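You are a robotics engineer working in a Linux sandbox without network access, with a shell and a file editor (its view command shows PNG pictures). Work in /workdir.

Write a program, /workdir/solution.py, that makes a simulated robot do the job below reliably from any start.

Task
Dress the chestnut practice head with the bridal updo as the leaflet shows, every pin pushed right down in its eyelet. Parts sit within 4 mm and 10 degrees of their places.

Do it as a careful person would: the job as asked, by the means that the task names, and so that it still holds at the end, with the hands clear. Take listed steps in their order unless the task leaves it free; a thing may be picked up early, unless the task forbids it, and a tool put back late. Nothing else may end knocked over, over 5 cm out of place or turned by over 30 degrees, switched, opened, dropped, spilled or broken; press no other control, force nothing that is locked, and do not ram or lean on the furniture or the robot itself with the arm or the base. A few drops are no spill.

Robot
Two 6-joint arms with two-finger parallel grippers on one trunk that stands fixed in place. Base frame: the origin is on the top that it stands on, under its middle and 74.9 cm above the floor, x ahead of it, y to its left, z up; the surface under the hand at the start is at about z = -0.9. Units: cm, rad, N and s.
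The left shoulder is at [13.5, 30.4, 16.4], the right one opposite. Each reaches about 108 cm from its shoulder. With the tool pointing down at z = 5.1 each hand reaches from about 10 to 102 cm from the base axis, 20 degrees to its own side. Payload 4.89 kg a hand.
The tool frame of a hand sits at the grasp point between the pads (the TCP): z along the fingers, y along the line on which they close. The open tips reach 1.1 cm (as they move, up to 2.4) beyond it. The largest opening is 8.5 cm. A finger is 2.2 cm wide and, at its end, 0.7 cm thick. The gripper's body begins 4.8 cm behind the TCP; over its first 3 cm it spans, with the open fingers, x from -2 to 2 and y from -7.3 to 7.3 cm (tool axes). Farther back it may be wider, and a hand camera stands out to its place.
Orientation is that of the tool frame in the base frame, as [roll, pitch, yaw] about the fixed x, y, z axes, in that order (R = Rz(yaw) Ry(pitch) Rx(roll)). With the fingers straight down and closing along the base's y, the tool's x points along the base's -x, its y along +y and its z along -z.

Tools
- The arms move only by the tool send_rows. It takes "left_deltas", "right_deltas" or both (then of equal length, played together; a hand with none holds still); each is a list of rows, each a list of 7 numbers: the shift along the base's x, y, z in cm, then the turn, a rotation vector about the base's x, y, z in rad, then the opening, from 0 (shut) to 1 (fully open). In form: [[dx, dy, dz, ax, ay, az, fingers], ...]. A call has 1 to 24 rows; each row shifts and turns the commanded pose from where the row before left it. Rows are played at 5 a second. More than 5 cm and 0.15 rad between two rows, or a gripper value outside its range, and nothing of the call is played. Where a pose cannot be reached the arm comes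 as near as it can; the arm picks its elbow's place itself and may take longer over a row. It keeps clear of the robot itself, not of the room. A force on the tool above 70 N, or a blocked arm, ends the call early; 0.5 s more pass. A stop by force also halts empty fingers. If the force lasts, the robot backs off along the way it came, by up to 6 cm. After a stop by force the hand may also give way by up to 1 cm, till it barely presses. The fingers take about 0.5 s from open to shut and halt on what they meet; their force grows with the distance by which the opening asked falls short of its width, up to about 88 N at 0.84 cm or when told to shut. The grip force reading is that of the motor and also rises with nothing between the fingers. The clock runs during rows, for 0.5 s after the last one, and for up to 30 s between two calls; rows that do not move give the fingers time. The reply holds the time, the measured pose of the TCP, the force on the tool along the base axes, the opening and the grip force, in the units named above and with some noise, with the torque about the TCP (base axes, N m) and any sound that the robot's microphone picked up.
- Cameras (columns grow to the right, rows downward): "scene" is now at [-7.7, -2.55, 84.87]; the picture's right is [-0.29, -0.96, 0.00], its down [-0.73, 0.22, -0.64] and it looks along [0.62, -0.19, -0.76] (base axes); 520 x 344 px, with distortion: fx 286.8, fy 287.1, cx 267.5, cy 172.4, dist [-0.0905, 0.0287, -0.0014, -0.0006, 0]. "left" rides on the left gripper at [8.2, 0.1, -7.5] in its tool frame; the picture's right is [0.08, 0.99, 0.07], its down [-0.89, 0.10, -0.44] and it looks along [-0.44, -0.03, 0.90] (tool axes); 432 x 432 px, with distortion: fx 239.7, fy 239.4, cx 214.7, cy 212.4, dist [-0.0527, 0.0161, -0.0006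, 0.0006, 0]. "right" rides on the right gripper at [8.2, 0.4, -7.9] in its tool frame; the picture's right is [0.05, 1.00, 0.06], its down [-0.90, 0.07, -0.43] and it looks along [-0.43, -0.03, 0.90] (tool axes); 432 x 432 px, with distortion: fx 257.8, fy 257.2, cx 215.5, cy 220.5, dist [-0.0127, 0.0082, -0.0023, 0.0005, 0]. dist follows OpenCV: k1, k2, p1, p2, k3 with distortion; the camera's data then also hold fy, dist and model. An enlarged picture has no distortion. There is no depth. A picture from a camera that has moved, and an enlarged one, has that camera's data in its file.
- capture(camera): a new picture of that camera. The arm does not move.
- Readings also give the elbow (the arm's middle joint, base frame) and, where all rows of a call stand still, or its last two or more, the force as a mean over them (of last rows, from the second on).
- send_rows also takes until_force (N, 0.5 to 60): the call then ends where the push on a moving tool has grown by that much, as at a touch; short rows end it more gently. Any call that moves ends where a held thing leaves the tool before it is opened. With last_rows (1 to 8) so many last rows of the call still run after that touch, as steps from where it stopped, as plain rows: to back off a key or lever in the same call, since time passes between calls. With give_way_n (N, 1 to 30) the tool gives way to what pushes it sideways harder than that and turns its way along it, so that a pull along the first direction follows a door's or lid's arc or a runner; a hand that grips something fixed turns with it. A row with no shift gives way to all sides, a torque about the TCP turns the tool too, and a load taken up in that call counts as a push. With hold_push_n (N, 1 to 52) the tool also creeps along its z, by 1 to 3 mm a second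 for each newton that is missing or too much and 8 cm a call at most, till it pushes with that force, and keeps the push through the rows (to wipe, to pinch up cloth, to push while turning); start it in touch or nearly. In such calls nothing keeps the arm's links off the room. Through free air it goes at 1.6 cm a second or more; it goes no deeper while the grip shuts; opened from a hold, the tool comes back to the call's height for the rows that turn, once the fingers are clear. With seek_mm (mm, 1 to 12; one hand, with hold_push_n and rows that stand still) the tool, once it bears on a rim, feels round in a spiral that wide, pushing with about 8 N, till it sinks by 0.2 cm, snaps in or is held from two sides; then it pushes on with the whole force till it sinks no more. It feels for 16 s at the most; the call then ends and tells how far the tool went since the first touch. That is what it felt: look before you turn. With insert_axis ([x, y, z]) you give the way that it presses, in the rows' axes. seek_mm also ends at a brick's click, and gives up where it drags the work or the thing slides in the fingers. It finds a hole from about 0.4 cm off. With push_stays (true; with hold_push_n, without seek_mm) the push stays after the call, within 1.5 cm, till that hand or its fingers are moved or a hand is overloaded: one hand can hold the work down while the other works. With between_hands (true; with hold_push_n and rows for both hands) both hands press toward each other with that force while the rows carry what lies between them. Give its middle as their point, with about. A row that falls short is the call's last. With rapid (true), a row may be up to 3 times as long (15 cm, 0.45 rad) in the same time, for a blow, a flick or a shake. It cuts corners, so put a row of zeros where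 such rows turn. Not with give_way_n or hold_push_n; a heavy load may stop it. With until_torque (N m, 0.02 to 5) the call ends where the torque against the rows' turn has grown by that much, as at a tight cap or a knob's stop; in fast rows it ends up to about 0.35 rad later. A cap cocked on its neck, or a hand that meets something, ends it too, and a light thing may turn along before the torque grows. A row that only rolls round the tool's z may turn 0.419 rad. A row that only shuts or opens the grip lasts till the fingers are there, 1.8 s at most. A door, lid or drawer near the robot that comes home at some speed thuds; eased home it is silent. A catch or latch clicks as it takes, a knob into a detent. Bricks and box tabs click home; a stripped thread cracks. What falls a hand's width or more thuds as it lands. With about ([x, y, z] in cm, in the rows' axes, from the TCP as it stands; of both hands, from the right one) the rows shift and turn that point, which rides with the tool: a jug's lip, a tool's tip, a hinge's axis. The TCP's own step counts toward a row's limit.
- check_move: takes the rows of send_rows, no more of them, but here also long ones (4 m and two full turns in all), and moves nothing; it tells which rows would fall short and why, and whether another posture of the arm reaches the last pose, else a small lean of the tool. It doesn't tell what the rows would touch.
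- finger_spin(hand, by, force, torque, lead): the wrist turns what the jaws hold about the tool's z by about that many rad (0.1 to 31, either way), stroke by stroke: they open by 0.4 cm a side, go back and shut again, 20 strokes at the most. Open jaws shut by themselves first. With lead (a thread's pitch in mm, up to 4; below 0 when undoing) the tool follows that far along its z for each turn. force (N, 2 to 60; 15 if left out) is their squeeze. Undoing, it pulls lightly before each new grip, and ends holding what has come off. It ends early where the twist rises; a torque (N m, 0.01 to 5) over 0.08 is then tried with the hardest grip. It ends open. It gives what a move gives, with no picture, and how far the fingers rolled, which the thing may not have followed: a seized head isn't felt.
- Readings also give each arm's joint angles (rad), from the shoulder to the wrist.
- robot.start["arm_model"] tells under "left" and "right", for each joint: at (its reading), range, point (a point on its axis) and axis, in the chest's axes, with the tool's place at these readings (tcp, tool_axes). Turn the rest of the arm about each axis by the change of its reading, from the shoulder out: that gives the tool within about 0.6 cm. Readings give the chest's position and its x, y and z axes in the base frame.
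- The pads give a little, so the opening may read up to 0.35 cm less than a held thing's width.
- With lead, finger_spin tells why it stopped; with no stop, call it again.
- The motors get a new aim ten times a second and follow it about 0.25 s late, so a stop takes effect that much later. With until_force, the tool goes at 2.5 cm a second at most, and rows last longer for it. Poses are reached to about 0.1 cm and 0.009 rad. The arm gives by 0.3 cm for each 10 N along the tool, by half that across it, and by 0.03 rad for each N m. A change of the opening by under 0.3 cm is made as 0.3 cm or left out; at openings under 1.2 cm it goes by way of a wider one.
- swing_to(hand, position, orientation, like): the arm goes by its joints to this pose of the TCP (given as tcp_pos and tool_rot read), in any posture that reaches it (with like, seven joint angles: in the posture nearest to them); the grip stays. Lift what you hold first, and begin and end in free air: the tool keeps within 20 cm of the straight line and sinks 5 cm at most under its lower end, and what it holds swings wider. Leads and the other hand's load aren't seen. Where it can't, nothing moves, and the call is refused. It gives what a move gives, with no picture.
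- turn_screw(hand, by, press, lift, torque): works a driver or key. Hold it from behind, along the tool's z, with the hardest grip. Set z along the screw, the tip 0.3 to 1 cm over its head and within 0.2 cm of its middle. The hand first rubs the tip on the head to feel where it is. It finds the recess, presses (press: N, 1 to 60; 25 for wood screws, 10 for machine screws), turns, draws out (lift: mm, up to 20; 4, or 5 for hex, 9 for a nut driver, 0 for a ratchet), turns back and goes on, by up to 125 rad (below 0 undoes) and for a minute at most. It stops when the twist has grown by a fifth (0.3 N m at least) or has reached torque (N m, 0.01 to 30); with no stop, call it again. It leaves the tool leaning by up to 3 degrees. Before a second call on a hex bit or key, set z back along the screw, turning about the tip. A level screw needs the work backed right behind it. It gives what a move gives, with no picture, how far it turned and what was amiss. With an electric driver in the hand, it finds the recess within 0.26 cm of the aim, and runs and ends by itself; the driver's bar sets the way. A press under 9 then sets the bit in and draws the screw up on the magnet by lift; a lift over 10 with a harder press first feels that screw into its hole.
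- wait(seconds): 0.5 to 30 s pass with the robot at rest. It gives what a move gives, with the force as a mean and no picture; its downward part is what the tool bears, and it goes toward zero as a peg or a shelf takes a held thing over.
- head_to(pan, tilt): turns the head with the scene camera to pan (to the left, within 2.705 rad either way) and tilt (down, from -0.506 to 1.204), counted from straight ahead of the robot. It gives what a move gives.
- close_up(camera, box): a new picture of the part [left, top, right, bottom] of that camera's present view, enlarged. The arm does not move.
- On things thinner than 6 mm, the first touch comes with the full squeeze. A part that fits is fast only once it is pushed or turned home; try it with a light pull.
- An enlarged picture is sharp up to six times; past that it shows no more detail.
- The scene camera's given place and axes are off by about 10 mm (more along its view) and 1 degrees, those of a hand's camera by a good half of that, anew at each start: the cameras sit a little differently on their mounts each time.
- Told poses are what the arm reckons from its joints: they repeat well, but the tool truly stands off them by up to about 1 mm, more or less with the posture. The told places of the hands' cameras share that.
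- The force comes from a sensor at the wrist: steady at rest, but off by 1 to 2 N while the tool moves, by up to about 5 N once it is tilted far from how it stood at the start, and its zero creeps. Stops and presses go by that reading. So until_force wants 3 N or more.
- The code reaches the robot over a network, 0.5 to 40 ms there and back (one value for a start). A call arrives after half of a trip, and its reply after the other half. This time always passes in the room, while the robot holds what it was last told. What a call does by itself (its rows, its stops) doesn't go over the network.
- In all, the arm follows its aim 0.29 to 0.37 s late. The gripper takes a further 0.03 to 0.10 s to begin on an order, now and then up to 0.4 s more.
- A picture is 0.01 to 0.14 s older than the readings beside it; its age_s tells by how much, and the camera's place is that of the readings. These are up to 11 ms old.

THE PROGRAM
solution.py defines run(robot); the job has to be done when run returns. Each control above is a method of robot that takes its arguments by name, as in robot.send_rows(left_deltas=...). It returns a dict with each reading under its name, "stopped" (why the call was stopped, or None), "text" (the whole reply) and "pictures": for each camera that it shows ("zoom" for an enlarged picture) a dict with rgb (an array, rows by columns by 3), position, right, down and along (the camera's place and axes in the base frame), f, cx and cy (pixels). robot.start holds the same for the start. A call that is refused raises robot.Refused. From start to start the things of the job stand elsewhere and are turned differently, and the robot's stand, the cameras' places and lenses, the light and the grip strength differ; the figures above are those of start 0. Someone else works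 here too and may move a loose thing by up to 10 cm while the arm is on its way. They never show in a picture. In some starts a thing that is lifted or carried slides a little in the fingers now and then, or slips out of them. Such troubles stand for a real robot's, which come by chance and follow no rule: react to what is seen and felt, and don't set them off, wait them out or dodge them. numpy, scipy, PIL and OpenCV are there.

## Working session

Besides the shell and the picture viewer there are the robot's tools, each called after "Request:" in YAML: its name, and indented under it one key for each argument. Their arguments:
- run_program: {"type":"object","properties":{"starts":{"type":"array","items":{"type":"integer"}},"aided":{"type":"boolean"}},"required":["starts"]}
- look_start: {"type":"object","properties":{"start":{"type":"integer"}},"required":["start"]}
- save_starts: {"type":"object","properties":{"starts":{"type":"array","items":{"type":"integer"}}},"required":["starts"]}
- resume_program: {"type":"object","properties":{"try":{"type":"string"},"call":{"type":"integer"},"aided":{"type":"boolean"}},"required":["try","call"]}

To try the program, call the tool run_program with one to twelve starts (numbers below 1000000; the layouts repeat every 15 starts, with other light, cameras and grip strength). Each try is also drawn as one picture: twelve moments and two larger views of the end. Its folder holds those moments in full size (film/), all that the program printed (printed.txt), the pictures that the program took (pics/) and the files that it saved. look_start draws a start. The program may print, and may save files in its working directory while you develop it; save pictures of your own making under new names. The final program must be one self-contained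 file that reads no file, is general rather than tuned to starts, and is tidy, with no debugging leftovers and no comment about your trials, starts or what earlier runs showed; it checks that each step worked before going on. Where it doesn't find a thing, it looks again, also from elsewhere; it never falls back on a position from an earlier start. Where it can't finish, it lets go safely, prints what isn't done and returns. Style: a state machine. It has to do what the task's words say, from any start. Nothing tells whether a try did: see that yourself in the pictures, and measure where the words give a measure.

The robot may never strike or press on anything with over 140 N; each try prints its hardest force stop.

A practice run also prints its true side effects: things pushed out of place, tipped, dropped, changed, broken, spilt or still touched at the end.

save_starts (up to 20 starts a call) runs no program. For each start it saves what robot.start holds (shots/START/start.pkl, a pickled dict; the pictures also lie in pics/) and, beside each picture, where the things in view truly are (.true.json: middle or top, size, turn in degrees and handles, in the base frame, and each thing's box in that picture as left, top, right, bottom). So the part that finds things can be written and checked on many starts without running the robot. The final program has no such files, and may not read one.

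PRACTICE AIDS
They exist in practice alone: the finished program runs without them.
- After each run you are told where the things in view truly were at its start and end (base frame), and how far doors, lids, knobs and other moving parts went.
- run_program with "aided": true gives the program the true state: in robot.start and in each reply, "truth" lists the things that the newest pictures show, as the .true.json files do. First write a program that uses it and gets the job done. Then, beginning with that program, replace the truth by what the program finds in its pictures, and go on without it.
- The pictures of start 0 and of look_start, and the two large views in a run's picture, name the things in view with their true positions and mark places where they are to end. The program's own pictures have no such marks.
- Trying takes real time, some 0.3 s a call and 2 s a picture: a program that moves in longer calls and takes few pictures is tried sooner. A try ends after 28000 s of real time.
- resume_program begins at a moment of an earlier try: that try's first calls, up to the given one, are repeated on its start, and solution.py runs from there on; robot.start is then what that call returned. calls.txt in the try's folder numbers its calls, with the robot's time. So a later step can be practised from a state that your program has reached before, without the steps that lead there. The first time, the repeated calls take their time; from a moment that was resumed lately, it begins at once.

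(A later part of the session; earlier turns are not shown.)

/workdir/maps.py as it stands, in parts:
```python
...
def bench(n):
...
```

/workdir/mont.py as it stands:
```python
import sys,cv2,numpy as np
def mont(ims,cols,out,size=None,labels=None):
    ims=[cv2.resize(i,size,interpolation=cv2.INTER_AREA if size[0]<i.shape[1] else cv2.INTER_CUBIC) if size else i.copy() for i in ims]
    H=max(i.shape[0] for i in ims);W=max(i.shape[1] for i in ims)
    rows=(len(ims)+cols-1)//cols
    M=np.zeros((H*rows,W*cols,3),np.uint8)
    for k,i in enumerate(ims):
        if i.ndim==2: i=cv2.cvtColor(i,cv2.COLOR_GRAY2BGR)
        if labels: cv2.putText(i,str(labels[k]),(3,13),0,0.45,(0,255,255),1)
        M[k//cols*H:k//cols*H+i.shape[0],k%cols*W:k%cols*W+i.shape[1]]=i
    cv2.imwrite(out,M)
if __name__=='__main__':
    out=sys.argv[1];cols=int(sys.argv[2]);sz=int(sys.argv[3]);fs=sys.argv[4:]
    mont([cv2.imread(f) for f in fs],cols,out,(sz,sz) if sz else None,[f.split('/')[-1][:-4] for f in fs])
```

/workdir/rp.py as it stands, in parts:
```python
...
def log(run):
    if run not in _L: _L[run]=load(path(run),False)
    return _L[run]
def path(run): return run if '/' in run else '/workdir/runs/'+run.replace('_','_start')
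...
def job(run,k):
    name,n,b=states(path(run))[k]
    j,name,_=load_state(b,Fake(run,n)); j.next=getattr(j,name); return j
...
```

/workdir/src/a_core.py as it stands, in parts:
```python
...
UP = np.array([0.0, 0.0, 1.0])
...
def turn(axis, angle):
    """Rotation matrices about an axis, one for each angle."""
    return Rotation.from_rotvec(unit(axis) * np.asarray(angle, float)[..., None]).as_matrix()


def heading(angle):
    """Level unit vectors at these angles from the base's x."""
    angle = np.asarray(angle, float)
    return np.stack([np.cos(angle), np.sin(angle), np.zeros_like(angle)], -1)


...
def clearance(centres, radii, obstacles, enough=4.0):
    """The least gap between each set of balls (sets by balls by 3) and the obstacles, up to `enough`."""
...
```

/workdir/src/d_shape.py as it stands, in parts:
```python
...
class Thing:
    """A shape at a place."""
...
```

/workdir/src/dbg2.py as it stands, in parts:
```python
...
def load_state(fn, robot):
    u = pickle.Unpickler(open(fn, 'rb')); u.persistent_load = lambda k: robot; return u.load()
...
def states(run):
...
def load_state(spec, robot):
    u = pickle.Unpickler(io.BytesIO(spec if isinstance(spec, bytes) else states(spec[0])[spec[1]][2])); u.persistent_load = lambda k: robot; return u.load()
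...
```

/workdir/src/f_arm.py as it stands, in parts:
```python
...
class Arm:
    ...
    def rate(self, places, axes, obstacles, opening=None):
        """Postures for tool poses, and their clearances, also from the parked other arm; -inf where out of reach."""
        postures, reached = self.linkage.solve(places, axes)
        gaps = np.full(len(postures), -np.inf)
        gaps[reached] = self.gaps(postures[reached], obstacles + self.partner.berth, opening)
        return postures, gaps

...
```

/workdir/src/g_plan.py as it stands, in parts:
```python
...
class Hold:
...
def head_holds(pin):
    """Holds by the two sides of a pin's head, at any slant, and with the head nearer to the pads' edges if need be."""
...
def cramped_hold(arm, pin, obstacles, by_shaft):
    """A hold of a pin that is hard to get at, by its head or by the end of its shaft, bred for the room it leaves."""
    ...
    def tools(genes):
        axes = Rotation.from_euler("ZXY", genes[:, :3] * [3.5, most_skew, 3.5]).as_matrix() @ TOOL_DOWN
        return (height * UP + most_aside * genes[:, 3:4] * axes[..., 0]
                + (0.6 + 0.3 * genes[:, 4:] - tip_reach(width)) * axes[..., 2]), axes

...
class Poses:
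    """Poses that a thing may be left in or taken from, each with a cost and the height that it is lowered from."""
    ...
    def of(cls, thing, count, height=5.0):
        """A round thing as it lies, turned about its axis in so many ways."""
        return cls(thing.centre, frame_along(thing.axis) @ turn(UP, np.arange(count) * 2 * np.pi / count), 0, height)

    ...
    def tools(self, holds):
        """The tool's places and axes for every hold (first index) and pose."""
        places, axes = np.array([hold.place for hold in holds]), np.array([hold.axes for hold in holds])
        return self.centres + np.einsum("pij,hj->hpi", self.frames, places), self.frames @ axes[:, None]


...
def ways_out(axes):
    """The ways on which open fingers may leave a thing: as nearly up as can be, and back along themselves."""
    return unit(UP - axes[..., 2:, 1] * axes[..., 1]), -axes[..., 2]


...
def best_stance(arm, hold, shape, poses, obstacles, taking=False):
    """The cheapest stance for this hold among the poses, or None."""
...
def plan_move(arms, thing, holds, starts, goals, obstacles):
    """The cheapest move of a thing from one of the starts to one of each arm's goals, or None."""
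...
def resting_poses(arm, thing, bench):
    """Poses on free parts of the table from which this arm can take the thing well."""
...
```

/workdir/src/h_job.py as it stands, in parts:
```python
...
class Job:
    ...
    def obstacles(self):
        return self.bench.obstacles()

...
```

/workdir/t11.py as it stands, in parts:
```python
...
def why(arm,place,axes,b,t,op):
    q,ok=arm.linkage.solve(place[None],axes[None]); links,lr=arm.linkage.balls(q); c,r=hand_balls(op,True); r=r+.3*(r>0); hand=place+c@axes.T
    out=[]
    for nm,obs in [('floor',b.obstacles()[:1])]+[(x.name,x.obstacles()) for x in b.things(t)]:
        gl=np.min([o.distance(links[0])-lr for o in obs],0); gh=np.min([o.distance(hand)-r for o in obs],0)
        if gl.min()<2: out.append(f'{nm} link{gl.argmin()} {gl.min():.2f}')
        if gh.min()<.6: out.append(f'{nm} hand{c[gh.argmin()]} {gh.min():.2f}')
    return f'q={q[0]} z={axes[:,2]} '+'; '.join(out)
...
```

Request:
run_program:
  starts: [60,61,62,63,64,66,70,73]

```text
start 60: the program ran to its end; ended at 1323 s after 782 calls; force stops 0; side effects: none; picture: runs/048_start60/film.png
truly, at the start (base frame, cm): hair bun middle [63.2, -26.2, 0.7], turned -125.0 degrees; plait ring middle [66.1, 6.3, 0.1], turned 84.0 degrees; pin curl middle [57.5, -38.4, 0.3], turned 79.0 degrees; pin curl middle [81.3, -49.0, 0.3], turned 41.0 degrees; pin curl middle [65.6, -65.0, 0.3], turned -115.0 degrees; pin curl middle [80.2, -43.3, 0.3], turned -42.0 degrees; pin curl middle [63.3, -39.9, 0.3], turned 144.0 degrees; pearl pin middle [89.9, 4.1, 2.1], turned 127.0 degrees; blossom pin middle [85.9, -0.7, -0.3], turned 15.0 degrees; pearl pin middle [91.8, 8.0, 2.1], turned 148.0 degrees; blossom pin middle [87.8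, 10.0, 1.9], turned -54.0 degrees; pearl pin middle [93.8, 12.0, 2.1], turned 137.0 degrees; blossom pin middle [88.4, 16.2, 1.9], turned -178.0 degrees; rose pin middle [61.0, -53.1, -0.1], turned 74.0 degrees; leaflet middle [40.3, -44.1, 12.5], turned 73.0 degrees; pin holder middle [73.6, -56.4, 0.7], turned 81.0 degrees
truly, at the end (base frame, cm): hair bun middle [77.5, -20.4, 20.1], turned -138.0 degrees; plait ring middle [77.5, -20.5, 18.6], turned 30.0 degrees; pin curl middle [78.2, -17.5, 21.2], turned -53.0 degrees; pin curl middle [75.1, -18.9, 21.2], turned -2.0 degrees; pin curl middle [80.4, -20.1, 21.2], turned 52.0 degrees; pin curl middle [78.7, -23.0, 21.2], turned 119.0 degrees; pin curl middle [75.5, -22.2, 21.2], turned 78.0 degrees; pearl pin middle [76.0, -26.0, 19.6], turned 117.0 degrees; blossom pin middle [74.6, -15.6, 19.4], turned -33.0 degrees; pearl pin middle [83.0, -22.0, 19.6], turned -152.0 degrees; blossom pin middle [80.3, -25.5, 19.4], turned -17.0 degrees; pearl pin middle [79.0, -15.1, 19.6], turned 15.0 degrees; blossom pin middle [82.4, -17.6, 19.4], turned -149.0 degrees; pearl pin middle [72.0, -19.1, 19.6], turned -172.0 degrees; blossom pin middle [72.6, -23.4, 19.4], turned 45.0 degrees; rose pin middle [77.6, -20.5, 21.6], turned 53.0 degrees

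start 61: the simulator could not run this start; take another

start 62: the program ran to its end; ended at 1551 s after 913 calls; force stops 0; side effects: none; picture: runs/048_start62/film.png
truly, at the start (base frame, cm): hair bun middle [82.8, -11.8, 0.9], turned -110.0 degrees; plait ring middle [57.6, 14.5, 0.3], turned 69.0 degrees; pin curl middle [81.4, -19.9, 0.5], turned -13.0 degrees; pin curl middle [73.5, -33.0, 1.4], turned -124.0 degrees; pin curl middle [67.9, -17.8, 1.4], turned -61.0 degrees; pin curl middle [66.6, -10.9, 1.4], turned -173.0 degrees; pin curl middle [86.2, -41.2, 1.4], turned -36.0 degrees; pearl pin middle [83.2, 19.3, 2.6], turned 167.0 degrees; blossom pin middle [78.1, 19.0, 2.4], turned 129.0 degrees; pearl pin middle [82.8, 24.4, 2.6], turned -57.0 degrees; blossom pin middle [77.8, 24.0, 2.4], turned -48.0 degrees; pearl pin middle [82.5, 29.4, 2.6], turned -156.0 degrees; blossom pin middle [77.4, 29.1, 2.4], turned 144.0 degrees; pearl pin middle [82.2, 34.5, 2.6], turned 10.0 degrees; blossom pin middle [77.1, 34.1, 2.4], turned 173.0 degrees; rose pin middle [75.4, -28.4, 0.1], turned -141.0 degrees
truly, at the end (base frame, cm): hair bun middle [76.9, 1.1, 23.1], turned -123.0 degrees; plait ring middle [77.1, 1.0, 21.5], turned 138.0 degrees; pin curl middle [75.2, -1.6, 24.4], turned -2.0 degrees; pin curl middle [76.8, 4.4, 24.4], turned 119.0 degrees; pin curl middle [73.8, 2.0, 24.4], turned 61.0 degrees; pin curl middle [79.0, -1.4, 24.4], turned -66.0 degrees; pin curl middle [79.9, 2.4, 24.4], turned -124.0 degrees; pearl pin middle [83.6, 1.4, 22.5], turned -82.0 degrees; blossom pin middle [72.9, -3.7, 22.3], turned 83.0 degrees; pearl pin middle [77.5, -5.5, 22.5], turned -22.0 degrees; blossom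 pin middle [82.0, -3.3, 22.3], turned 26.0 degrees; pearl pin middle [76.8, 7.4, 22.5], turned 154.0 degrees; blossom pin middle [72.2, 5.4, 22.3], turned -150.0 degrees; pearl pin middle [70.6, 0.6, 22.5], turned -138.0 degrees; blossom pin middle [81.4, 5.9, 22.3], turned 58.0 degrees; rose pin middle [77.0, 1.0, 24.8], turned 12.0 degrees

start 63: the program ran to its end; ended at 1286 s after 769 calls; force stops 0; side effects: none; picture: runs/048_start63/film.png
truly, at the start (base frame, cm): hair bun middle [62.3, -25.7, 1.3], turned -15.0 degrees; plait ring middle [67.0, 10.3, 0.8], turned 91.0 degrees; pin curl middle [89.4, -18.3, 1.0], turned -65.0 degrees; pin curl middle [82.2, -53.8, 1.0], turned 104.0 degrees; pin curl middle [77.3, -20.6, 1.0], turned -157.0 degrees; pin curl middle [88.9, -24.9, 1.0], turned 51.0 degrees; pin curl middle [58.1, -2.6, 1.0], turned 34.0 degrees; pearl pin middle [85.3, 17.3, 2.8], turned 177.0 degrees; blossom pin middle [80.9, 17.1, 2.6], turned 124.0 degrees; pearl pin middle [85.1, 21.8, 2.8], turned -8.0 degrees; blossom pin middle [80.7, 21.6, 2.6], turned 126.0 degrees; pearl pin middle [84.9, 26.2, 2.8], turned -138.0 degrees; blossom pin middle [80.5, 26.0, 2.6], turned -58.0 degrees; pearl pin middle [84.7, 30.7, 2.8], turned -159.0 degrees; blossom pin middle [82.3, 37.3, 0.3], turned -21.0 degrees; rose pin middle [71.3, -17.5, 0.6], turned -139.0 degrees
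truly, at the end (base frame, cm): hair bun middle [79.1, -7.8, 20.9], turned -53.0 degrees; plait ring middle [79.2, -7.8, 19.4], turned 134.0 degrees; pin curl middle [77.4, -10.1, 22.0], turned -64.0 degrees; pin curl middle [79.0, -4.9, 22.0], turned -16.0 degrees; pin curl middle [80.8, -10.1, 22.0], turned -37.0 degrees; pin curl middle [76.3, -6.9, 22.0], turned -64.0 degrees; pin curl middle [81.8, -6.8, 22.0], turned -109.0 degrees; pearl pin middle [85.0, -7.8, 20.4], turned 88.0 degrees; blossom pin middle [83.1, -11.8, 20.2], turned -171.0 degrees; pearl pin middle [79.1, -13.5, 20.4], turned 1.0 degrees; blossom pin middle [75.0, -11.8, 20.2], turned 140.0 degrees; pearl pin middle [73.4, -7.7, 20.4], turned 78.0 degrees; blossom pin middle [83.4, -3.8, 20.2], turned -160.0 degrees; pearl pin middle [79.2, -2.1, 20.4], turned -89.0 degrees; blossom pin middle [75.2, -3.7, 20.2], turned -99.0 degrees; rose pin middle [79.1, -7.8, 22.4], turned -41.0 degrees

start 64: the program ran to its end; ended at 1814 s after 1042 calls; force stops 0; side effects: none; picture: runs/048_start64/film.png
truly, at the start (base frame, cm): hair bun middle [73.4, -16.9, 1.3], turned 151.0 degrees; plait ring middle [58.7, 24.8, 0.7], turned 122.0 degrees; pin curl middle [91.1, 4.0, 1.8], turned 123.0 degrees; pin curl middle [96.1, 1.0, 1.8], turned -76.0 degrees; pin curl middle [85.0, -0.1, 1.8], turned -161.0 degrees; pin curl middle [79.7, -30.0, 1.8], turned -46.0 degrees; pin curl middle [91.2, -4.2, 1.8], turned -158.0 degrees; pearl pin middle [86.6, 42.6, 2.9], turned 119.0 degrees; blossom pin middle [82.4, 40.3, 2.7], turned 64.0 degrees; pearl pin middle [84.2, 46.7, 2.9], turned -179.0 degrees; blossom pin middle [78.5, 42.3, 2.7], turned -174.0 degrees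; pearl pin middle [81.9, 50.8, 2.9], turned 177.0 degrees; blossom pin middle [77.8, 48.5, 2.7], turned 158.0 degrees; pearl pin middle [79.6, 55.0, 2.9], turned 18.0 degrees; blossom pin middle [72.9, 52.5, 2.7], turned 134.0 degrees; rose pin middle [83.2, -20.7, 0.5], turned -180.0 degrees
truly, at the end (base frame, cm): hair bun middle [82.4, 12.9, 22.0], turned 25.0 degrees; plait ring middle [82.2, 12.9, 20.5], turned -171.0 degrees; pin curl middle [79.3, 13.4, 23.2], turned 57.0 degrees; pin curl middle [85.1, 14.1, 23.2], turned -47.0 degrees; pin curl middle [80.9, 10.2, 23.2], turned 154.0 degrees; pin curl middle [84.4, 10.5, 23.2], turned -156.0 degrees; pin curl middle [82.0, 15.9, 23.2], turned -128.0 degrees; pearl pin middle [83.2, 6.9, 21.5], turned 109.0 degrees; blossom pin middle [87.1, 9.3, 21.3], turned 137.0 degrees; pearl pin middle [88.2, 13.7, 21.5], turned -89.0 degrees; blossom pin middle [78.6, 8.0, 21.3], turned 79.0 degrees; pearl pin middle [76.3, 11.9, 21.5], turned -110.0 degrees; blossom pin middle [85.9, 17.7, 21.3], turned 47.0 degrees; pearl pin middle [81.3, 18.8, 21.5], turned -27.0 degrees; blossom pin middle [77.3, 16.4, 21.3], turned 90.0 degrees; rose pin middle [82.3, 12.8, 23.6], turned -40.0 degrees

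start 66: the program ran to its end; ended at 1281 s after 758 calls; force stops 0; side effects: none; picture: runs/048_start66/film.png
truly, at the start (base frame, cm): hair bun middle [60.5, 17.4, 1.2], turned 15.0 degrees; plait ring middle [60.2, 32.4, 0.5], turned 123.0 degrees; pin curl middle [69.9, -21.4, 0.7], turned -64.0 degrees; pin curl middle [79.8, -7.4, 0.7], turned -168.0 degrees; pin curl middle [87.3, -8.9, 0.7], turned -5.0 degrees; pin curl middle [88.0, 0.6, 0.7], turned 13.0 degrees; pin curl middle [98.8, -34.0, 0.7], turned -129.0 degrees; pearl pin middle [84.1, 31.5, 2.9], turned -179.0 degrees; blossom pin middle [79.0, 31.5, 2.7], turned 85.0 degrees; pearl pin middle [84.2, 36.6, 2.9], turned -53.0 degrees; blossom pin middle [79.1, 36.6, 2.7], turned -20.0 degrees; pearl pin middle [84.2, 41.7, 2.9], turned 60.0 degrees; blossom pin middle [79.1, 41.7, 2.7], turned 89.0 degrees; pearl pin middle [84.2, 46.8, 2.9], turned -8.0 degrees; blossom pin middle [79.1, 46.8, 2.7], turned 9.0 degrees; rose pin middle [89.8, -20.2, 4.0], turned -61.0 degrees
truly, at the end (base frame, cm): hair bun middle [80.4, 10.9, 23.5], turned 25.0 degrees; plait ring middle [80.5, 10.8, 21.9], turned -38.0 degrees; pin curl middle [83.3, 12.4, 24.9], turned -2.0 degrees; pin curl middle [77.2, 11.5, 24.9], turned 35.0 degrees; pin curl middle [78.9, 8.1, 24.9], turned -146.0 degrees; pin curl middle [79.9, 14.2, 24.9], turned -16.0 degrees; pin curl middle [82.6, 8.6, 24.9], turned -38.0 degrees; pearl pin middle [81.3, 4.2, 23.0], turned -149.0 degrees; blossom pin middle [85.6, 6.9, 22.7], turned 108.0 degrees; pearl pin middle [79.7, 17.4, 23.0], turned -33.0 degrees; blossom pin middle [84.5, 16.0, 22.7], turned 126.0 degrees; pearl pin middle [87.0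, 11.6, 23.0], turned -54.0 degrees; blossom pin middle [76.6, 5.6, 22.7], turned 41.0 degrees; pearl pin middle [74.1, 10.0, 23.0], turned -54.0 degrees; blossom pin middle [75.4, 14.8, 22.7], turned 12.0 degrees; rose pin middle [80.5, 10.8, 25.3], turned -89.0 degrees

start 70: the program ran to its end; ended at 1332 s after 789 calls; force stops 0; side effects: none; picture: runs/048_start70/film.png
truly, at the start (base frame, cm): hair bun middle [52.0, 11.6, 1.2], turned -154.0 degrees; plait ring middle [63.4, 29.2, 0.6], turned 82.0 degrees; pin curl middle [95.3, -28.1, 0.8], turned 97.0 degrees; pin curl middle [64.8, -7.8, 0.8], turned 180.0 degrees; pin curl middle [77.6, 0.9, 1.6], turned -57.0 degrees; pin curl middle [78.4, -33.6, 0.8], turned 62.0 degrees; pearl pin middle [78.2, 49.0, 2.7], turned -122.0 degrees; blossom pin middle [74.3, 46.8, 2.5], turned 34.0 degrees; pearl pin middle [76.0, 53.0, 2.7], turned 173.0 degrees; blossom pin middle [72.0, 50.7, 2.5], turned 119.0 degrees; pearl pin middle [73.7, 56.9, 2.7], turned 164.0 degrees; blossom pin middle [69.8, 54.7, 2.5], turned -50.0 degrees; pearl pin middle [71.5, 60.9, 2.7], turned 126.0 degrees; blossom pin middle [67.5, 58.7, 2.5], turned -69.0 degrees; rose pin middle [78.2, -17.3, 0.4], turned 42.0 degrees; leaflet middle [46.1, -25.1, 13.9], turned 102.0 degrees
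truly, at the end (base frame, cm): hair bun middle [75.1, 16.6, 21.1], turned -114.0 degrees; plait ring middle [75.3, 16.6, 19.6], turned 146.0 degrees; pin curl middle [77.6, 18.0, 22.3], turned 34.0 degrees; pin curl middle [77.3, 14.7, 22.3], turned -43.0 degrees; pin curl middle [74.5, 19.5, 22.3], turned -128.0 degrees; pin curl middle [72.2, 17.0, 22.3], turned -152.0 degrees; pin curl middle [73.9, 14.0, 22.3], turned 2.0 degrees; pearl pin middle [81.1, 17.8, 20.6], turned 95.0 degrees; blossom pin middle [80.1, 13.4, 20.4], turned 77.0 degrees; pearl pin middle [74.2, 22.3, 20.6], turned 154.0 degrees; blossom pin middle [78.6, 21.6, 20.4], turned 12.0 degrees; pearl pin middle [69.7, 15.4, 20.6], turned -7.0 degrees; blossom pin middle [70.5, 19.8, 20.4], turned -126.0 degrees; pearl pin middle [76.5, 10.9, 20.6], turned 133.0 degrees; blossom pin middle [72.1, 11.7, 20.4], turned 175.0 degrees; rose pin middle [75.2, 16.6, 22.7], turned -20.0 degrees

start 73: the program ran to its end; ended at 1487 s after 898 calls; force stops 0; side effects: none; picture: runs/048_start73/film.png
truly, at the start (base frame, cm): hair bun middle [74.7, -12.4, 1.1], turned 4.0 degrees; plait ring middle [52.8, 18.9, 0.5], turned 136.0 degrees; pin curl middle [79.9, -21.8, 1.8], turned -143.0 degrees; pin curl middle [86.4, -10.5, 1.5], turned -62.0 degrees; pin curl middle [72.4, -31.0, 0.7], turned 100.0 degrees; pin curl middle [63.4, -6.4, 1.5], turned 108.0 degrees; pin curl middle [68.7, -30.9, 1.5], turned -118.0 degrees; pearl pin middle [81.3, 29.8, 2.6], turned -98.0 degrees; blossom pin middle [76.8, 30.2, 2.4], turned -177.0 degrees; pearl pin middle [81.7, 34.3, 2.6], turned -151.0 degrees; blossom pin middle [77.2, 34.6, 2.4], turned 146.0 degrees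; pearl pin middle [82.0, 38.7, 2.6], turned -174.0 degrees; blossom pin middle [77.6, 39.1, 2.4], turned -79.0 degrees; pearl pin middle [80.7, 48.9, 0.2], turned -161.0 degrees; blossom pin middle [78.0, 43.5, 2.4], turned 85.0 degrees; rose pin middle [55.4, -8.1, 0.3], turned 156.0 degrees
truly, at the end (base frame, cm): hair bun middle [76.7, 4.5, 20.6], turned 21.0 degrees; plait ring middle [76.8, 4.5, 19.1], turned 93.0 degrees; pin curl middle [75.2, 2.1, 21.7], turned 20.0 degrees; pin curl middle [79.4, 5.5, 21.7], turned -124.0 degrees; pin curl middle [76.6, 7.3, 21.7], turned -60.0 degrees; pin curl middle [78.5, 2.3, 21.7], turned -92.0 degrees; pin curl middle [73.9, 5.3, 21.7], turned 146.0 degrees; pearl pin middle [82.4, 4.7, 20.1], turned 122.0 degrees; blossom pin middle [72.9, 0.2, 19.9], turned 128.0 degrees; blossom pin middle [81.0, 0.6, 19.9], turned -18.0 degrees; pearl pin middle [76.6, 10.1, 20.1], turned 25.0 degrees; blossom pin middle [80.6, 8.7, 19.9], turned 30.0 degrees; rose pin middle [76.7, 4.5, 22.1], turned -94.0 degrees; leaflet middle [43.8, -32.1, 13.1], turned 96.0 degrees
```

```bash
cd /workdir; python ts.py 048 | grep -v "HOOP.*True" | cut -c1-200; python - <<'E'
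import cv2
im=cv2.imread('/workdir/runs/048_start73/film.png'); print(im.shape); h=im.shape[0]; cv2.imwrite('/workdir/tmp/a.png',im[int(h*0.55):])
E
```

```text
048_start60 presses 14 proud -0.09..0.02 laydowns 2 maxcpu 26.5
048_start62 presses 14 proud -0.07..0.02 laydowns 5 maxcpu 27.3
  [88] n=574 pick: the fingers met something at the curl. | curl [ 73.48 -32.96 0.05] [ 0. 0. -1.]
048_start63 presses 14 proud -0.08..0.02 laydowns 1 maxcpu 26.4
048_start64 presses 14 proud -0.08..0.01 laydowns 5 maxcpu 25.5
  [122] n=755 lower again curl
  [124] n=774 lower again curl
  [128] n=791 make_room: there is no way to take the curl. | curl [96.06 0.95 0.48] [ 0. 0. -1.]
  [132] n=806 make_room: there is no way to take the curl. | curl [96.08 0.95 0.51] [ 0. 0. -1.]
  [136] n=821 make_room: there is no way to take the curl. | curl [96.08 0.97 0.48] [ 0. 0. -1.]
  [140] n=836 make_room: there is no way to take the curl. | curl [96.08 0.97 0.46] [ 0. -0.01 -1. ]
  [144] n=851 make_room: there is no way to take the curl. | curl [96.08 0.95 0.46] [-0. -0.01 -1. ]
  [148] n=866 make_room: there is no way to take the curl. | curl [96.08 0.95 0.47] [ 0. 0. -1.]
  [152] n=881 make_room: there is no way to take the curl. | curl [96.08 0.96 0.49] [ 0. 0. -1.]
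  [156] n=896 make_room: there is no way to take the curl. | curl [96.07 0.95 0.49] [ 0. 0. -1.]
  [160] n=911 make_room: there is no way to take the curl. | curl [96.08 0.96 0.47] [ 0. 0. -1.]
  [164] n=926 make_room: there is no way to take the curl. | curl [96.08 0.96 0.46] [ 0. 0. -1.]
  [168] n=941 make_room: there is no way to take the curl. | curl [96.06 0.95 0.48] [ 0. -0.01 -1. ]
048_start66 presses 14 proud -0.1..0.06 laydowns 2 maxcpu 25.6
048_start70 presses 14 proud -0.1..0.04 laydowns 2 maxcpu 25.1
048_start73 presses 14 proud -0.07..0.02 laydowns 5 maxcpu 26.3
  [19] n=200 pick: the fingers missed the pearl. | pearl [81.01 47.91 0.18] [ 0.33 -0.94 -0.02]
(1000, 1280, 3)
```

View /workdir/tmp/a.png

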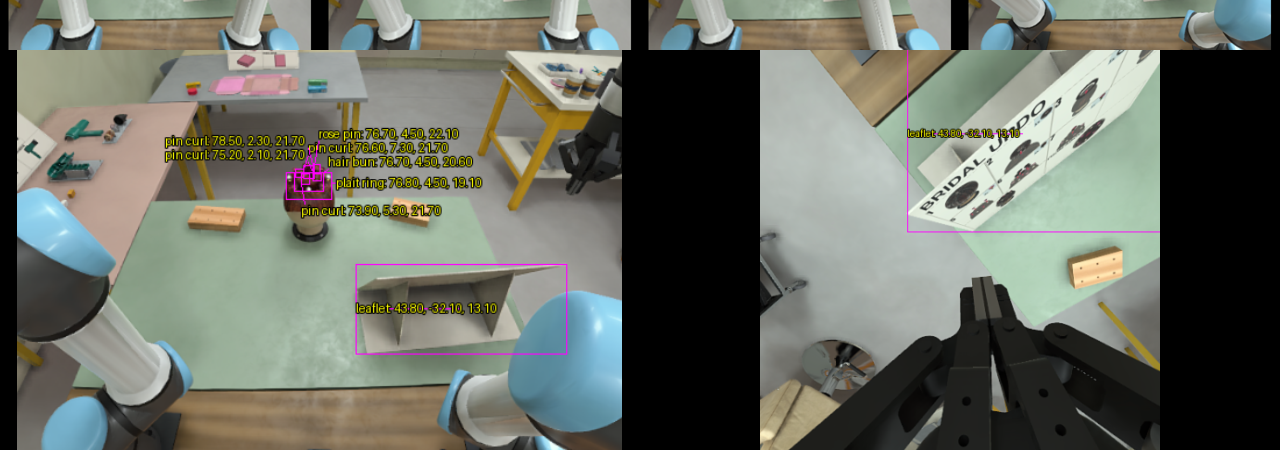

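```bash
cd /workdir && cat t11.py | head -40; grep "^\[17[0-9]\]\|^\[18[0-3]\]" runs/048_start64/trace.txt | cut -c1-150; grep -h -A2 "inspect.*curl \[9[56]\.[0-9]* *[01]\." runs/040_start34/trace.txt runs/041_start49/trace.txt | cut -c1-150; python - <<'E'
import glob,cv2
from mont import mont
f=sorted(glob.glob('/workdir/runs/048_start73/pics/*zoom*.png'))[-8:]
mont([cv2.imread(x) for x in f],4,'/workdir/tmp/a.png',(260,260),['']*8)
E
```

```text
from rp import *
C=[('034_19',163),('034_29',134),('034_31',117),('034_25',121)]
def why(arm,place,axes,b,t,op):
    q,ok=arm.linkage.solve(place[None],axes[None]); links,lr=arm.linkage.balls(q); c,r=hand_balls(op,True); r=r+.3*(r>0); hand=place+c@axes.T
    out=[]
    for nm,obs in [('floor',b.obstacles()[:1])]+[(x.name,x.obstacles()) for x in b.things(t)]:
        gl=np.min([o.distance(links[0])-lr for o in obs],0); gh=np.min([o.distance(hand)-r for o in obs],0)
        if gl.min()<2: out.append(f'{nm} link{gl.argmin()} {gl.min():.2f}')
        if gh.min()<.6: out.append(f'{nm} hand{c[gh.argmin()]} {gh.min():.2f}')
    return f'q={q[0]} z={axes[:,2]} '+'; '.join(out)
if __name__=='__main__':
  for c in C:
    j=job(*c); b,t=j.bench,j.part; print(c,t.centre,t.axis)
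    for arm in j.arms:
        for h in cramped_holds(arm,t,b.obstacles(t)):
            (p,),(a,)=[x[0] for x in Poses.of(t,1).tools([h])]
            print('  ',arm.hand,'%.1f'%h.width,'%.2f'%arm.rate(p[None],a[None],b.obstacles(t),h.width+h.plays[-1])[1][0],why(arm,p,a,b,t,h.width+h.plays[-1]))
[170] inspect n=944 t=None cpu=0.6 curl [96.07  0.96  0.47] [ 0.   -0.02 -1.  ]
[171] plan n=956 t=None cpu=5.7 left direct=False cost 15.3 slant 110
[172] pick n=956 t=1676.2 cpu=0.2 w 0.24 of 0.27 gf 84.5
[173] carry n=966 t=1683.0 cpu=0.2 
[174] lay_down n=968 t=1689.9 cpu=0.0 curl [65.54 43.67  1.16] [0.   1.   0.01]
[175] inspect n=972 t=None cpu=0.4 curl [66.05 43.31  0.94] [0.19 0.98 0.  ]
[176] plan n=978 t=None cpu=0.4 left direct=True cost 3.3 slant 30
[177] pick n=978 t=1713.5 cpu=0.1 w 1.68 of 2.58 gf 19.9
[178] carry n=987 t=1720.3 cpu=0.0 
[179] align n=989 t=None cpu=0.3 off [-0.04 -0.03  3.64] axis [ 0.01 -0.03  1.  ] short 1.67 shares [0.55 0.51]
[180] lower n=995 t=1736.2 cpu=0.0 
[181] press n=1002 t=1744.8 cpu=0.1 proud -0.02 [-0.02]
[182] inspect n=1006 t=None cpu=0.5 rose [ 82.79 -22.75   1.28] [-0.19 -0.93  0.32]
[183] plan n=1012 t=None cpu=0.7 right direct=True cost 4.2 slant 30
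[131] inspect n=902 t=None cpu=0.3 curl [96.18  0.91  0.47] [ 0.  0. -1.]
[132] plan n=908 t=None cpu=4.2 left direct=False cost 16.0 slant 108
[133] pick n=908 t=1558.4 cpu=0.2 w 0.29 of 0.27 gf 38.6
--
[98] inspect n=610 t=None cpu=0.5 curl [96.07  0.97  0.53] [-0.03 -0.01 -1.  ]
[99] plan n=616 t=None cpu=6.3 left direct=False cost 15.4 slant 109
[100] pick n=616 t=1055.4 cpu=0.2 w 0.27 of 0.27 gf 67.7
```

View /workdir/tmp/a.png

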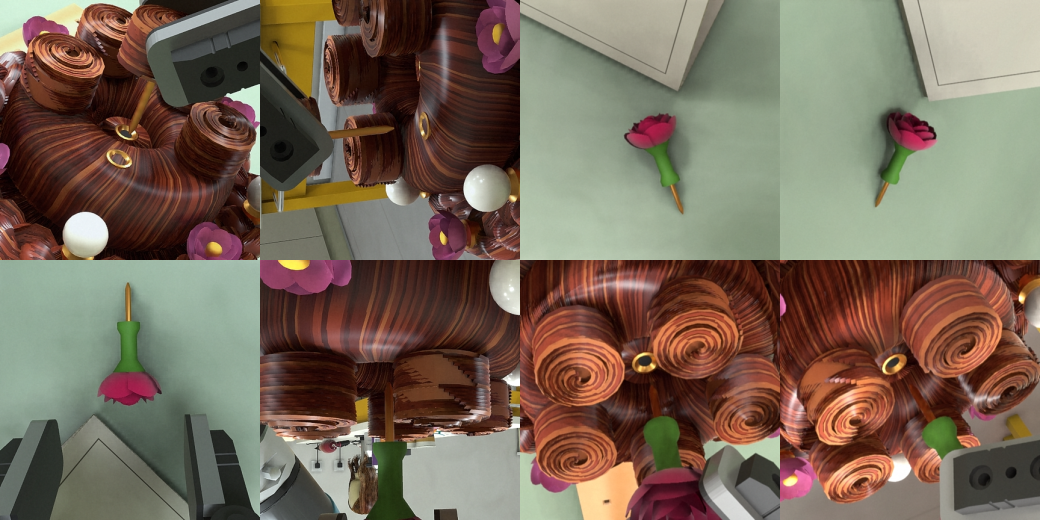

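```bash
cd /workdir; cat > t37.py <<'E'
from rp import *
L=log('048_73'); S=states(path('048_73'))
ks=[k for k,(name,n,b) in S.items() if name=='align'][-7:-1]
ims=[]
for k in ks:
    j=load_state(S[k+1][2],None)[0]; ims+=[v.rgb[:,:,::-1].copy() for v in j.views]
mont(ims[:15],5,'tmp/a.png',(260,260),['']*len(ims[:15]))
print([(t.name,np.round(t.centre,1).tolist()) for t in j.bench.worn[2:10]])
E
python t37.py; grep "press" runs/048_start73/trace.txt | cut -c1-90
```

```text
[('pearl', [76.5, 10.2, 21.1]), ('pearl', [82.5, 4.7, 21.1]), ('pearl', [77.0, -1.3, 21.1]), ('pearl', [71.0, 4.2, 21.1]), ('blossom', [72.9, 0.2, 21.0]), ('blossom', [80.6, 8.7, 21.0]), ('blossom', [81.0, 0.6, 21.0]), ('blossom', [72.5, 8.3, 21.0])]
[28] press n=306 t=492.6 cpu=0.1 proud -0.05 [-0.05]
[35] press n=347 t=560.9 cpu=0.1 proud -0.03 [-0.03]
[42] press n=384 t=622.7 cpu=0.1 proud -0.05 [-0.05]
[49] press n=421 t=688.9 cpu=0.2 proud -0.06 [-0.06]
[56] press n=458 t=744.8 cpu=0.1 proud 0.00 [0.]
[63] press n=497 t=803.7 cpu=0.1 proud -0.02 [-0.02]
[70] press n=534 t=863.5 cpu=0.1 proud 0.01 [0.01]
[77] press n=570 t=924.0 cpu=0.2 proud -0.04 [-0.04]
[89] press n=633 t=1025.7 cpu=0.2 proud 0.01 [0.01]
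[101] press n=687 t=1115.8 cpu=0.1 proud 0.02 [0.02]
[113] press n=741 t=1208.2 cpu=0.2 proud -0.00 [-0.]
[125] press n=796 t=1312.9 cpu=0.1 proud -0.06 [-0.06]
[137] press n=854 t=1412.2 cpu=0.1 proud -0.00 [-0.]
[144] press n=892 t=1481.4 cpu=0.2 proud -0.07 [-0.07]
```

View /workdir/tmp/a.png

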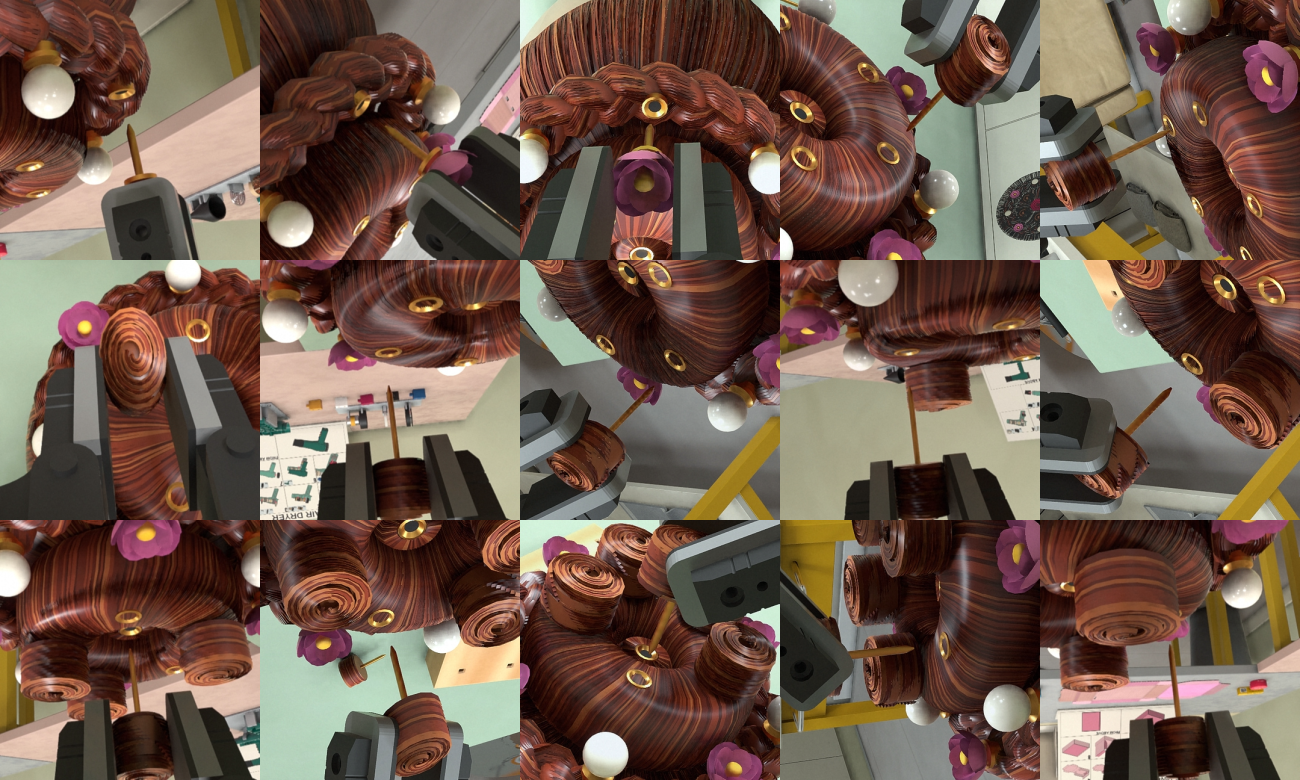

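```bash
cd /workdir && cat > t38.py <<'E'
from rp import *
from t11 import why
j=job('048_64',131); b,t=j.bench,j.part; print(j.next.__name__,t.centre,t.axis,b.top,b.floor); print([(x.name,x.centre) for x in b.fittings+b.loose])
for give in (0,.35):
  ob=b.obstacles(t,give)
  for arm in j.arms:
    for by in (False,True,True):
        h=cramped_hold(arm,t,ob,by)
        (p,),(a,)=[x[0] for x in Poses.of(t,1).tools([h])]
        op=h.width+h.plays[-1]
        tk=best_stance(arm,h,t.shape,Poses.of(t,1,3.0),ob,True); pt=best_stance(arm,h,t.shape,resting_poses(arm,t,b),ob)
        print(give,arm.hand,by,'%.2f'%arm.rate(p[None],a[None],ob,op)[1][0],bool(tk),bool(pt),why(arm,p,a,b,t,op))
E
python t38.py
```

```text
plan [96.08  0.95  0.51] [ 0.  0. -1.] [82.25 12.77 22.69] -0.34303207493854515
[('leaflet', array([ 53.35, -23.46,  -0.34])), ('holder', array([81.07, 47.57,  1.34])), ('holder', array([ 91.27, -20.37,   1.34])), ('rose', array([ 82.76, -22.72,   1.02])), ('curl', array([96.08,  0.95,  0.51]))]
0 left False -0.38 False True q=[-0.05  1.53  0.22  1.83 -1.15 -1.36] z=[-0.02 -0.91 -0.41] floor hand[-1.1   2.44  2.31] -0.38; head link42 -1.33
0 left True -0.01 False True q=[-0.03  1.5   0.3   1.91 -1.25 -1.9 ] z=[ 0.   -0.95 -0.32] floor hand[ -4.2   0.  -10.2] 0.29; head link42 -0.02; head hand[ 0.9   5.53 -7.19] 0.35; holder link35 1.17
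0 left True 0.00 False True q=[-0.03  1.51  0.29  1.88 -1.25 -1.85] z=[-0.   -0.95 -0.32] floor hand[ -4.2   0.  -10.2] 0.26; head link42 0.02; head hand[ 0.9   5.53 -7.19] 0.35; holder link35 1.40
0 right False -0.62 False False q=[ 0.26  1.18  0.83  2.59  0.17 -0.11] z=[ 0.48  0.31 -0.82] floor hand[ 1.1  -2.44  2.31] -0.61; leaflet link23 -2.47
0 right True -0.25 False True q=[ 0.26  1.14  0.84  2.59  0.17 -0.21] z=[ 0.5   0.31 -0.81] leaflet link23 -1.02
0 right True -0.26 False True q=[ 0.27  1.14  0.84  2.6   0.17 -0.2 ] z=[ 0.51  0.31 -0.8 ] leaflet link23 -1.04
0.35 left False -0.23 False True q=[-0.05  1.51  0.27  1.87 -1.14 -1.43] z=[-0.   -0.91 -0.42] floor hand[-1.1   2.44  2.31] -0.20; head link42 -1.26
0.35 left True 0.15 False True q=[-0.03  1.5   0.29  1.86 -1.25 -1.82] z=[-0.01 -0.95 -0.32] floor hand[ -4.2   0.  -10.2] 0.53; head link42 0.26; head hand[ 0.9   5.53 -7.19] 0.14; holder link35 1.79
0.35 left True 0.16 False True q=[-0.03  1.49  0.33  1.91 -1.24 -1.88] z=[ 0.   -0.95 -0.32] floor hand[ -4.2   0.  -10.2] 0.22; head link42 0.29; head hand[ 0.9   5.53 -7.19] 0.19; holder link35 1.16
0.35 right False -0.62 False True q=[ 0.26  1.18  0.83  2.59  0.18 -0.2 ] z=[ 0.48  0.31 -0.82] floor hand[ 1.1  -2.44  2.31] -0.50; leaflet link23 -2.47
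0.35 right True -0.25 False True q=[ 0.27  1.14  0.83  2.58  0.16 -0.24] z=[ 0.5   0.3  -0.81] leaflet link23 -1.01
0.35 right True -0.25 False True q=[ 0.26  1.14  0.84  2.59  0.18 -0.24] z=[ 0.5   0.31 -0.81] leaflet link23 -1.01
```

```bash
cd /workdir && cat > t39.py <<'E'
from rp import *
from t11 import why
for k in (127,135,143):
    j=job('048_64',k); b,t=j.bench,j.part; arm=j.arms[0]; rest=resting_poses(arm,t,b)
    for give in (.35,.7):
        ob=b.obstacles(t,give); n=0
        for _ in range(6):
            h=cramped_hold(arm,t,ob,True); m=plan_move([arm],t,[h],Poses.of(t,1,3.0),lambda a:rest,ob); n+=bool(m)
            (p,),(a,)=[x[0] for x in Poses.of(t,1).tools([h])]; op=h.width+h.plays[-1]
        r,bk=ways_out(a); f=np.array([0,.1,.25,.45,.7,1])[:,None]*3
        print(k,give,n,'of 6',why(arm,p,a,b,t,op)); print('    ',[arm.rate(p+f*w,np.tile(a,(6,1,1)),ob,o)[1] for w,o in ((r,op),(bk,op),(UP,h.width))])
E
python t39.py
```

```text
127 0.35 1 of 6 q=[-0.03  1.51  0.26  1.81 -1.24 -1.76] z=[-0.02 -0.95 -0.32] floor hand[ -4.2   0.  -10.2] 0.24; head link42 0.21; head hand[ 0.9   5.53 -7.19] 0.28; holder link35 1.91
     [array([0.14, 0.13, 0.12, 0.11, 0.12, 0.13]), array([ 0.14,  0.19,  0.27,  0.1 , -0.13, -0.33]), array([ 0.14,  0.13,  0.12,  0.11,  0.12, -0.12])]
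127 0.7 6 of 6 q=[-0.03  1.48  0.35  1.98 -1.24 -1.54] z=[ 0.02 -0.95 -0.32] floor hand[ -4.2   0.  -10.2] 0.29; head link42 0.40; head hand[ 0.9   5.53 -7.19] 0.57; holder link35 0.80
     [array([ 0.28,  0.27,  0.25,  0.23, -0.  , -0.49]), array([0.28, 0.33, 0.41, 0.51, 0.51, 0.3 ]), array([0.28, 0.27, 0.25, 0.23, 0.21, 0.11])]
135 0.35 2 of 6 q=[-0.03  1.53  0.23  1.79 -1.25 -1.69] z=[-0.02 -0.95 -0.32] floor hand[ -4.2   0.  -10.2] 0.12; head link42 0.15; head hand[ 0.9   5.53 -7.19] 0.46; holder link35 1.86
     [array([0.12, 0.12, 0.1 , 0.09, 0.1 , 0.13]), array([ 0.12,  0.18,  0.26,  0.27,  0.04, -0.17]), array([0.12, 0.11, 0.1 , 0.09, 0.09, 0.06])]
135 0.7 4 of 6 q=[-0.03  1.49  0.34  1.95 -1.24 -1.57] z=[ 0.01 -0.95 -0.32] floor hand[ -4.2   0.  -10.2] 0.29; head link42 0.40; head hand[ 0.9   5.53 -7.19] 0.51; holder link35 0.97
     [array([ 0.28,  0.27,  0.25,  0.23,  0.  , -0.36]), array([0.28, 0.33, 0.41, 0.51, 0.45, 0.25]), array([0.28, 0.27, 0.25, 0.23, 0.21, 0.14])]
143 0.35 0 of 6 q=[-0.03  1.5   0.29  1.88 -1.25 -1.86] z=[-0.   -0.95 -0.32] floor hand[ -4.2   0.  -10.2] 0.14; head link42 0.18; head hand[ 0.9   5.53 -7.19] 0.32; holder link35 1.31
     [array([0.13, 0.12, 0.11, 0.1 , 0.09, 0.11]), array([ 0.13,  0.19,  0.26,  0.09, -0.16, -0.38]), array([ 0.13,  0.12,  0.11,  0.09,  0.08, -0.11])]
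143 0.7 4 of 6 q=[-0.03  1.49  0.32  1.93 -1.23 -1.51] z=[ 0.01 -0.94 -0.33] floor hand[ -4.2   0.  -10.2] 0.45; head link42 0.19; holder link35 1.38
     [array([ 0.22,  0.21,  0.2 ,  0.18,  0.05, -0.42]), array([0.22, 0.27, 0.35, 0.46, 0.56, 0.36]), array([0.22, 0.21, 0.2 , 0.18, 0.17, 0.18])]
```

```bash
cd /workdir && cat > t40.py <<'E'
from rp import *
from t11 import why
j=job('048_64',131); b,t=j.bench,j.part; arm=j.arms[1]; leaflet=b.fittings[0]
holds=head_holds(t.shape); P,A=Poses.of(t,36).tools(holds); P,A=P.reshape(-1,3),A.reshape(-1,3,3)
b.fittings=b.fittings[1:]; q,g=arm.rate(P,A,b.obstacles(t),holds[0].width+.6); b.fittings.insert(0,leaflet); q=q[g>.1]; print(len(q))
balls=arm.linkage.balls(q); q2=np.array([[0.26,1.14,.84,2.59,.17,-.21]]); b2=arm.linkage.balls(q2)
print('now',clearance(*balls,leaflet.obstacles()).max(),clearance(*b2,leaflet.obstacles()))
for way in np.arange(8)*np.pi/4:
    o=[]
    for spin in (0,-.17,.17):
        m=Thing(leaflet.shape, leaflet.centre + 3.8 * heading(way), turn(UP, spin) @ leaflet.axes)
        o+=[clearance(*balls,m.obstacles()).max(),clearance(*b2,m.obstacles())[0]]
    print('%.0f'%np.degrees(way),np.array(o))
E
python t40.py
```

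```text
114
now -2.4423750972584624 [-0.93]
0 [-2.03 -0.87 -2.29 -0.53 -1.89 -1.22]
45 [-2.27 -0.49 -2.77 -0.92 -1.95 -0.98]
90 [-2.5  -0.94 -1.58 -0.49 -2.69 -0.82]
135 [-1.37 -0.03 -0.74  0.6  -1.83 -0.68]
180 [-0.95  0.43 -0.59  0.89 -1.34  0.04]
225 [-1.33  0.05 -0.93  0.36 -1.48 -0.25]
270 [-2.38 -0.91 -2.1  -0.83 -2.52 -0.95]
315 [-2.35 -0.55 -2.52 -0.77 -2.24 -0.35]
```

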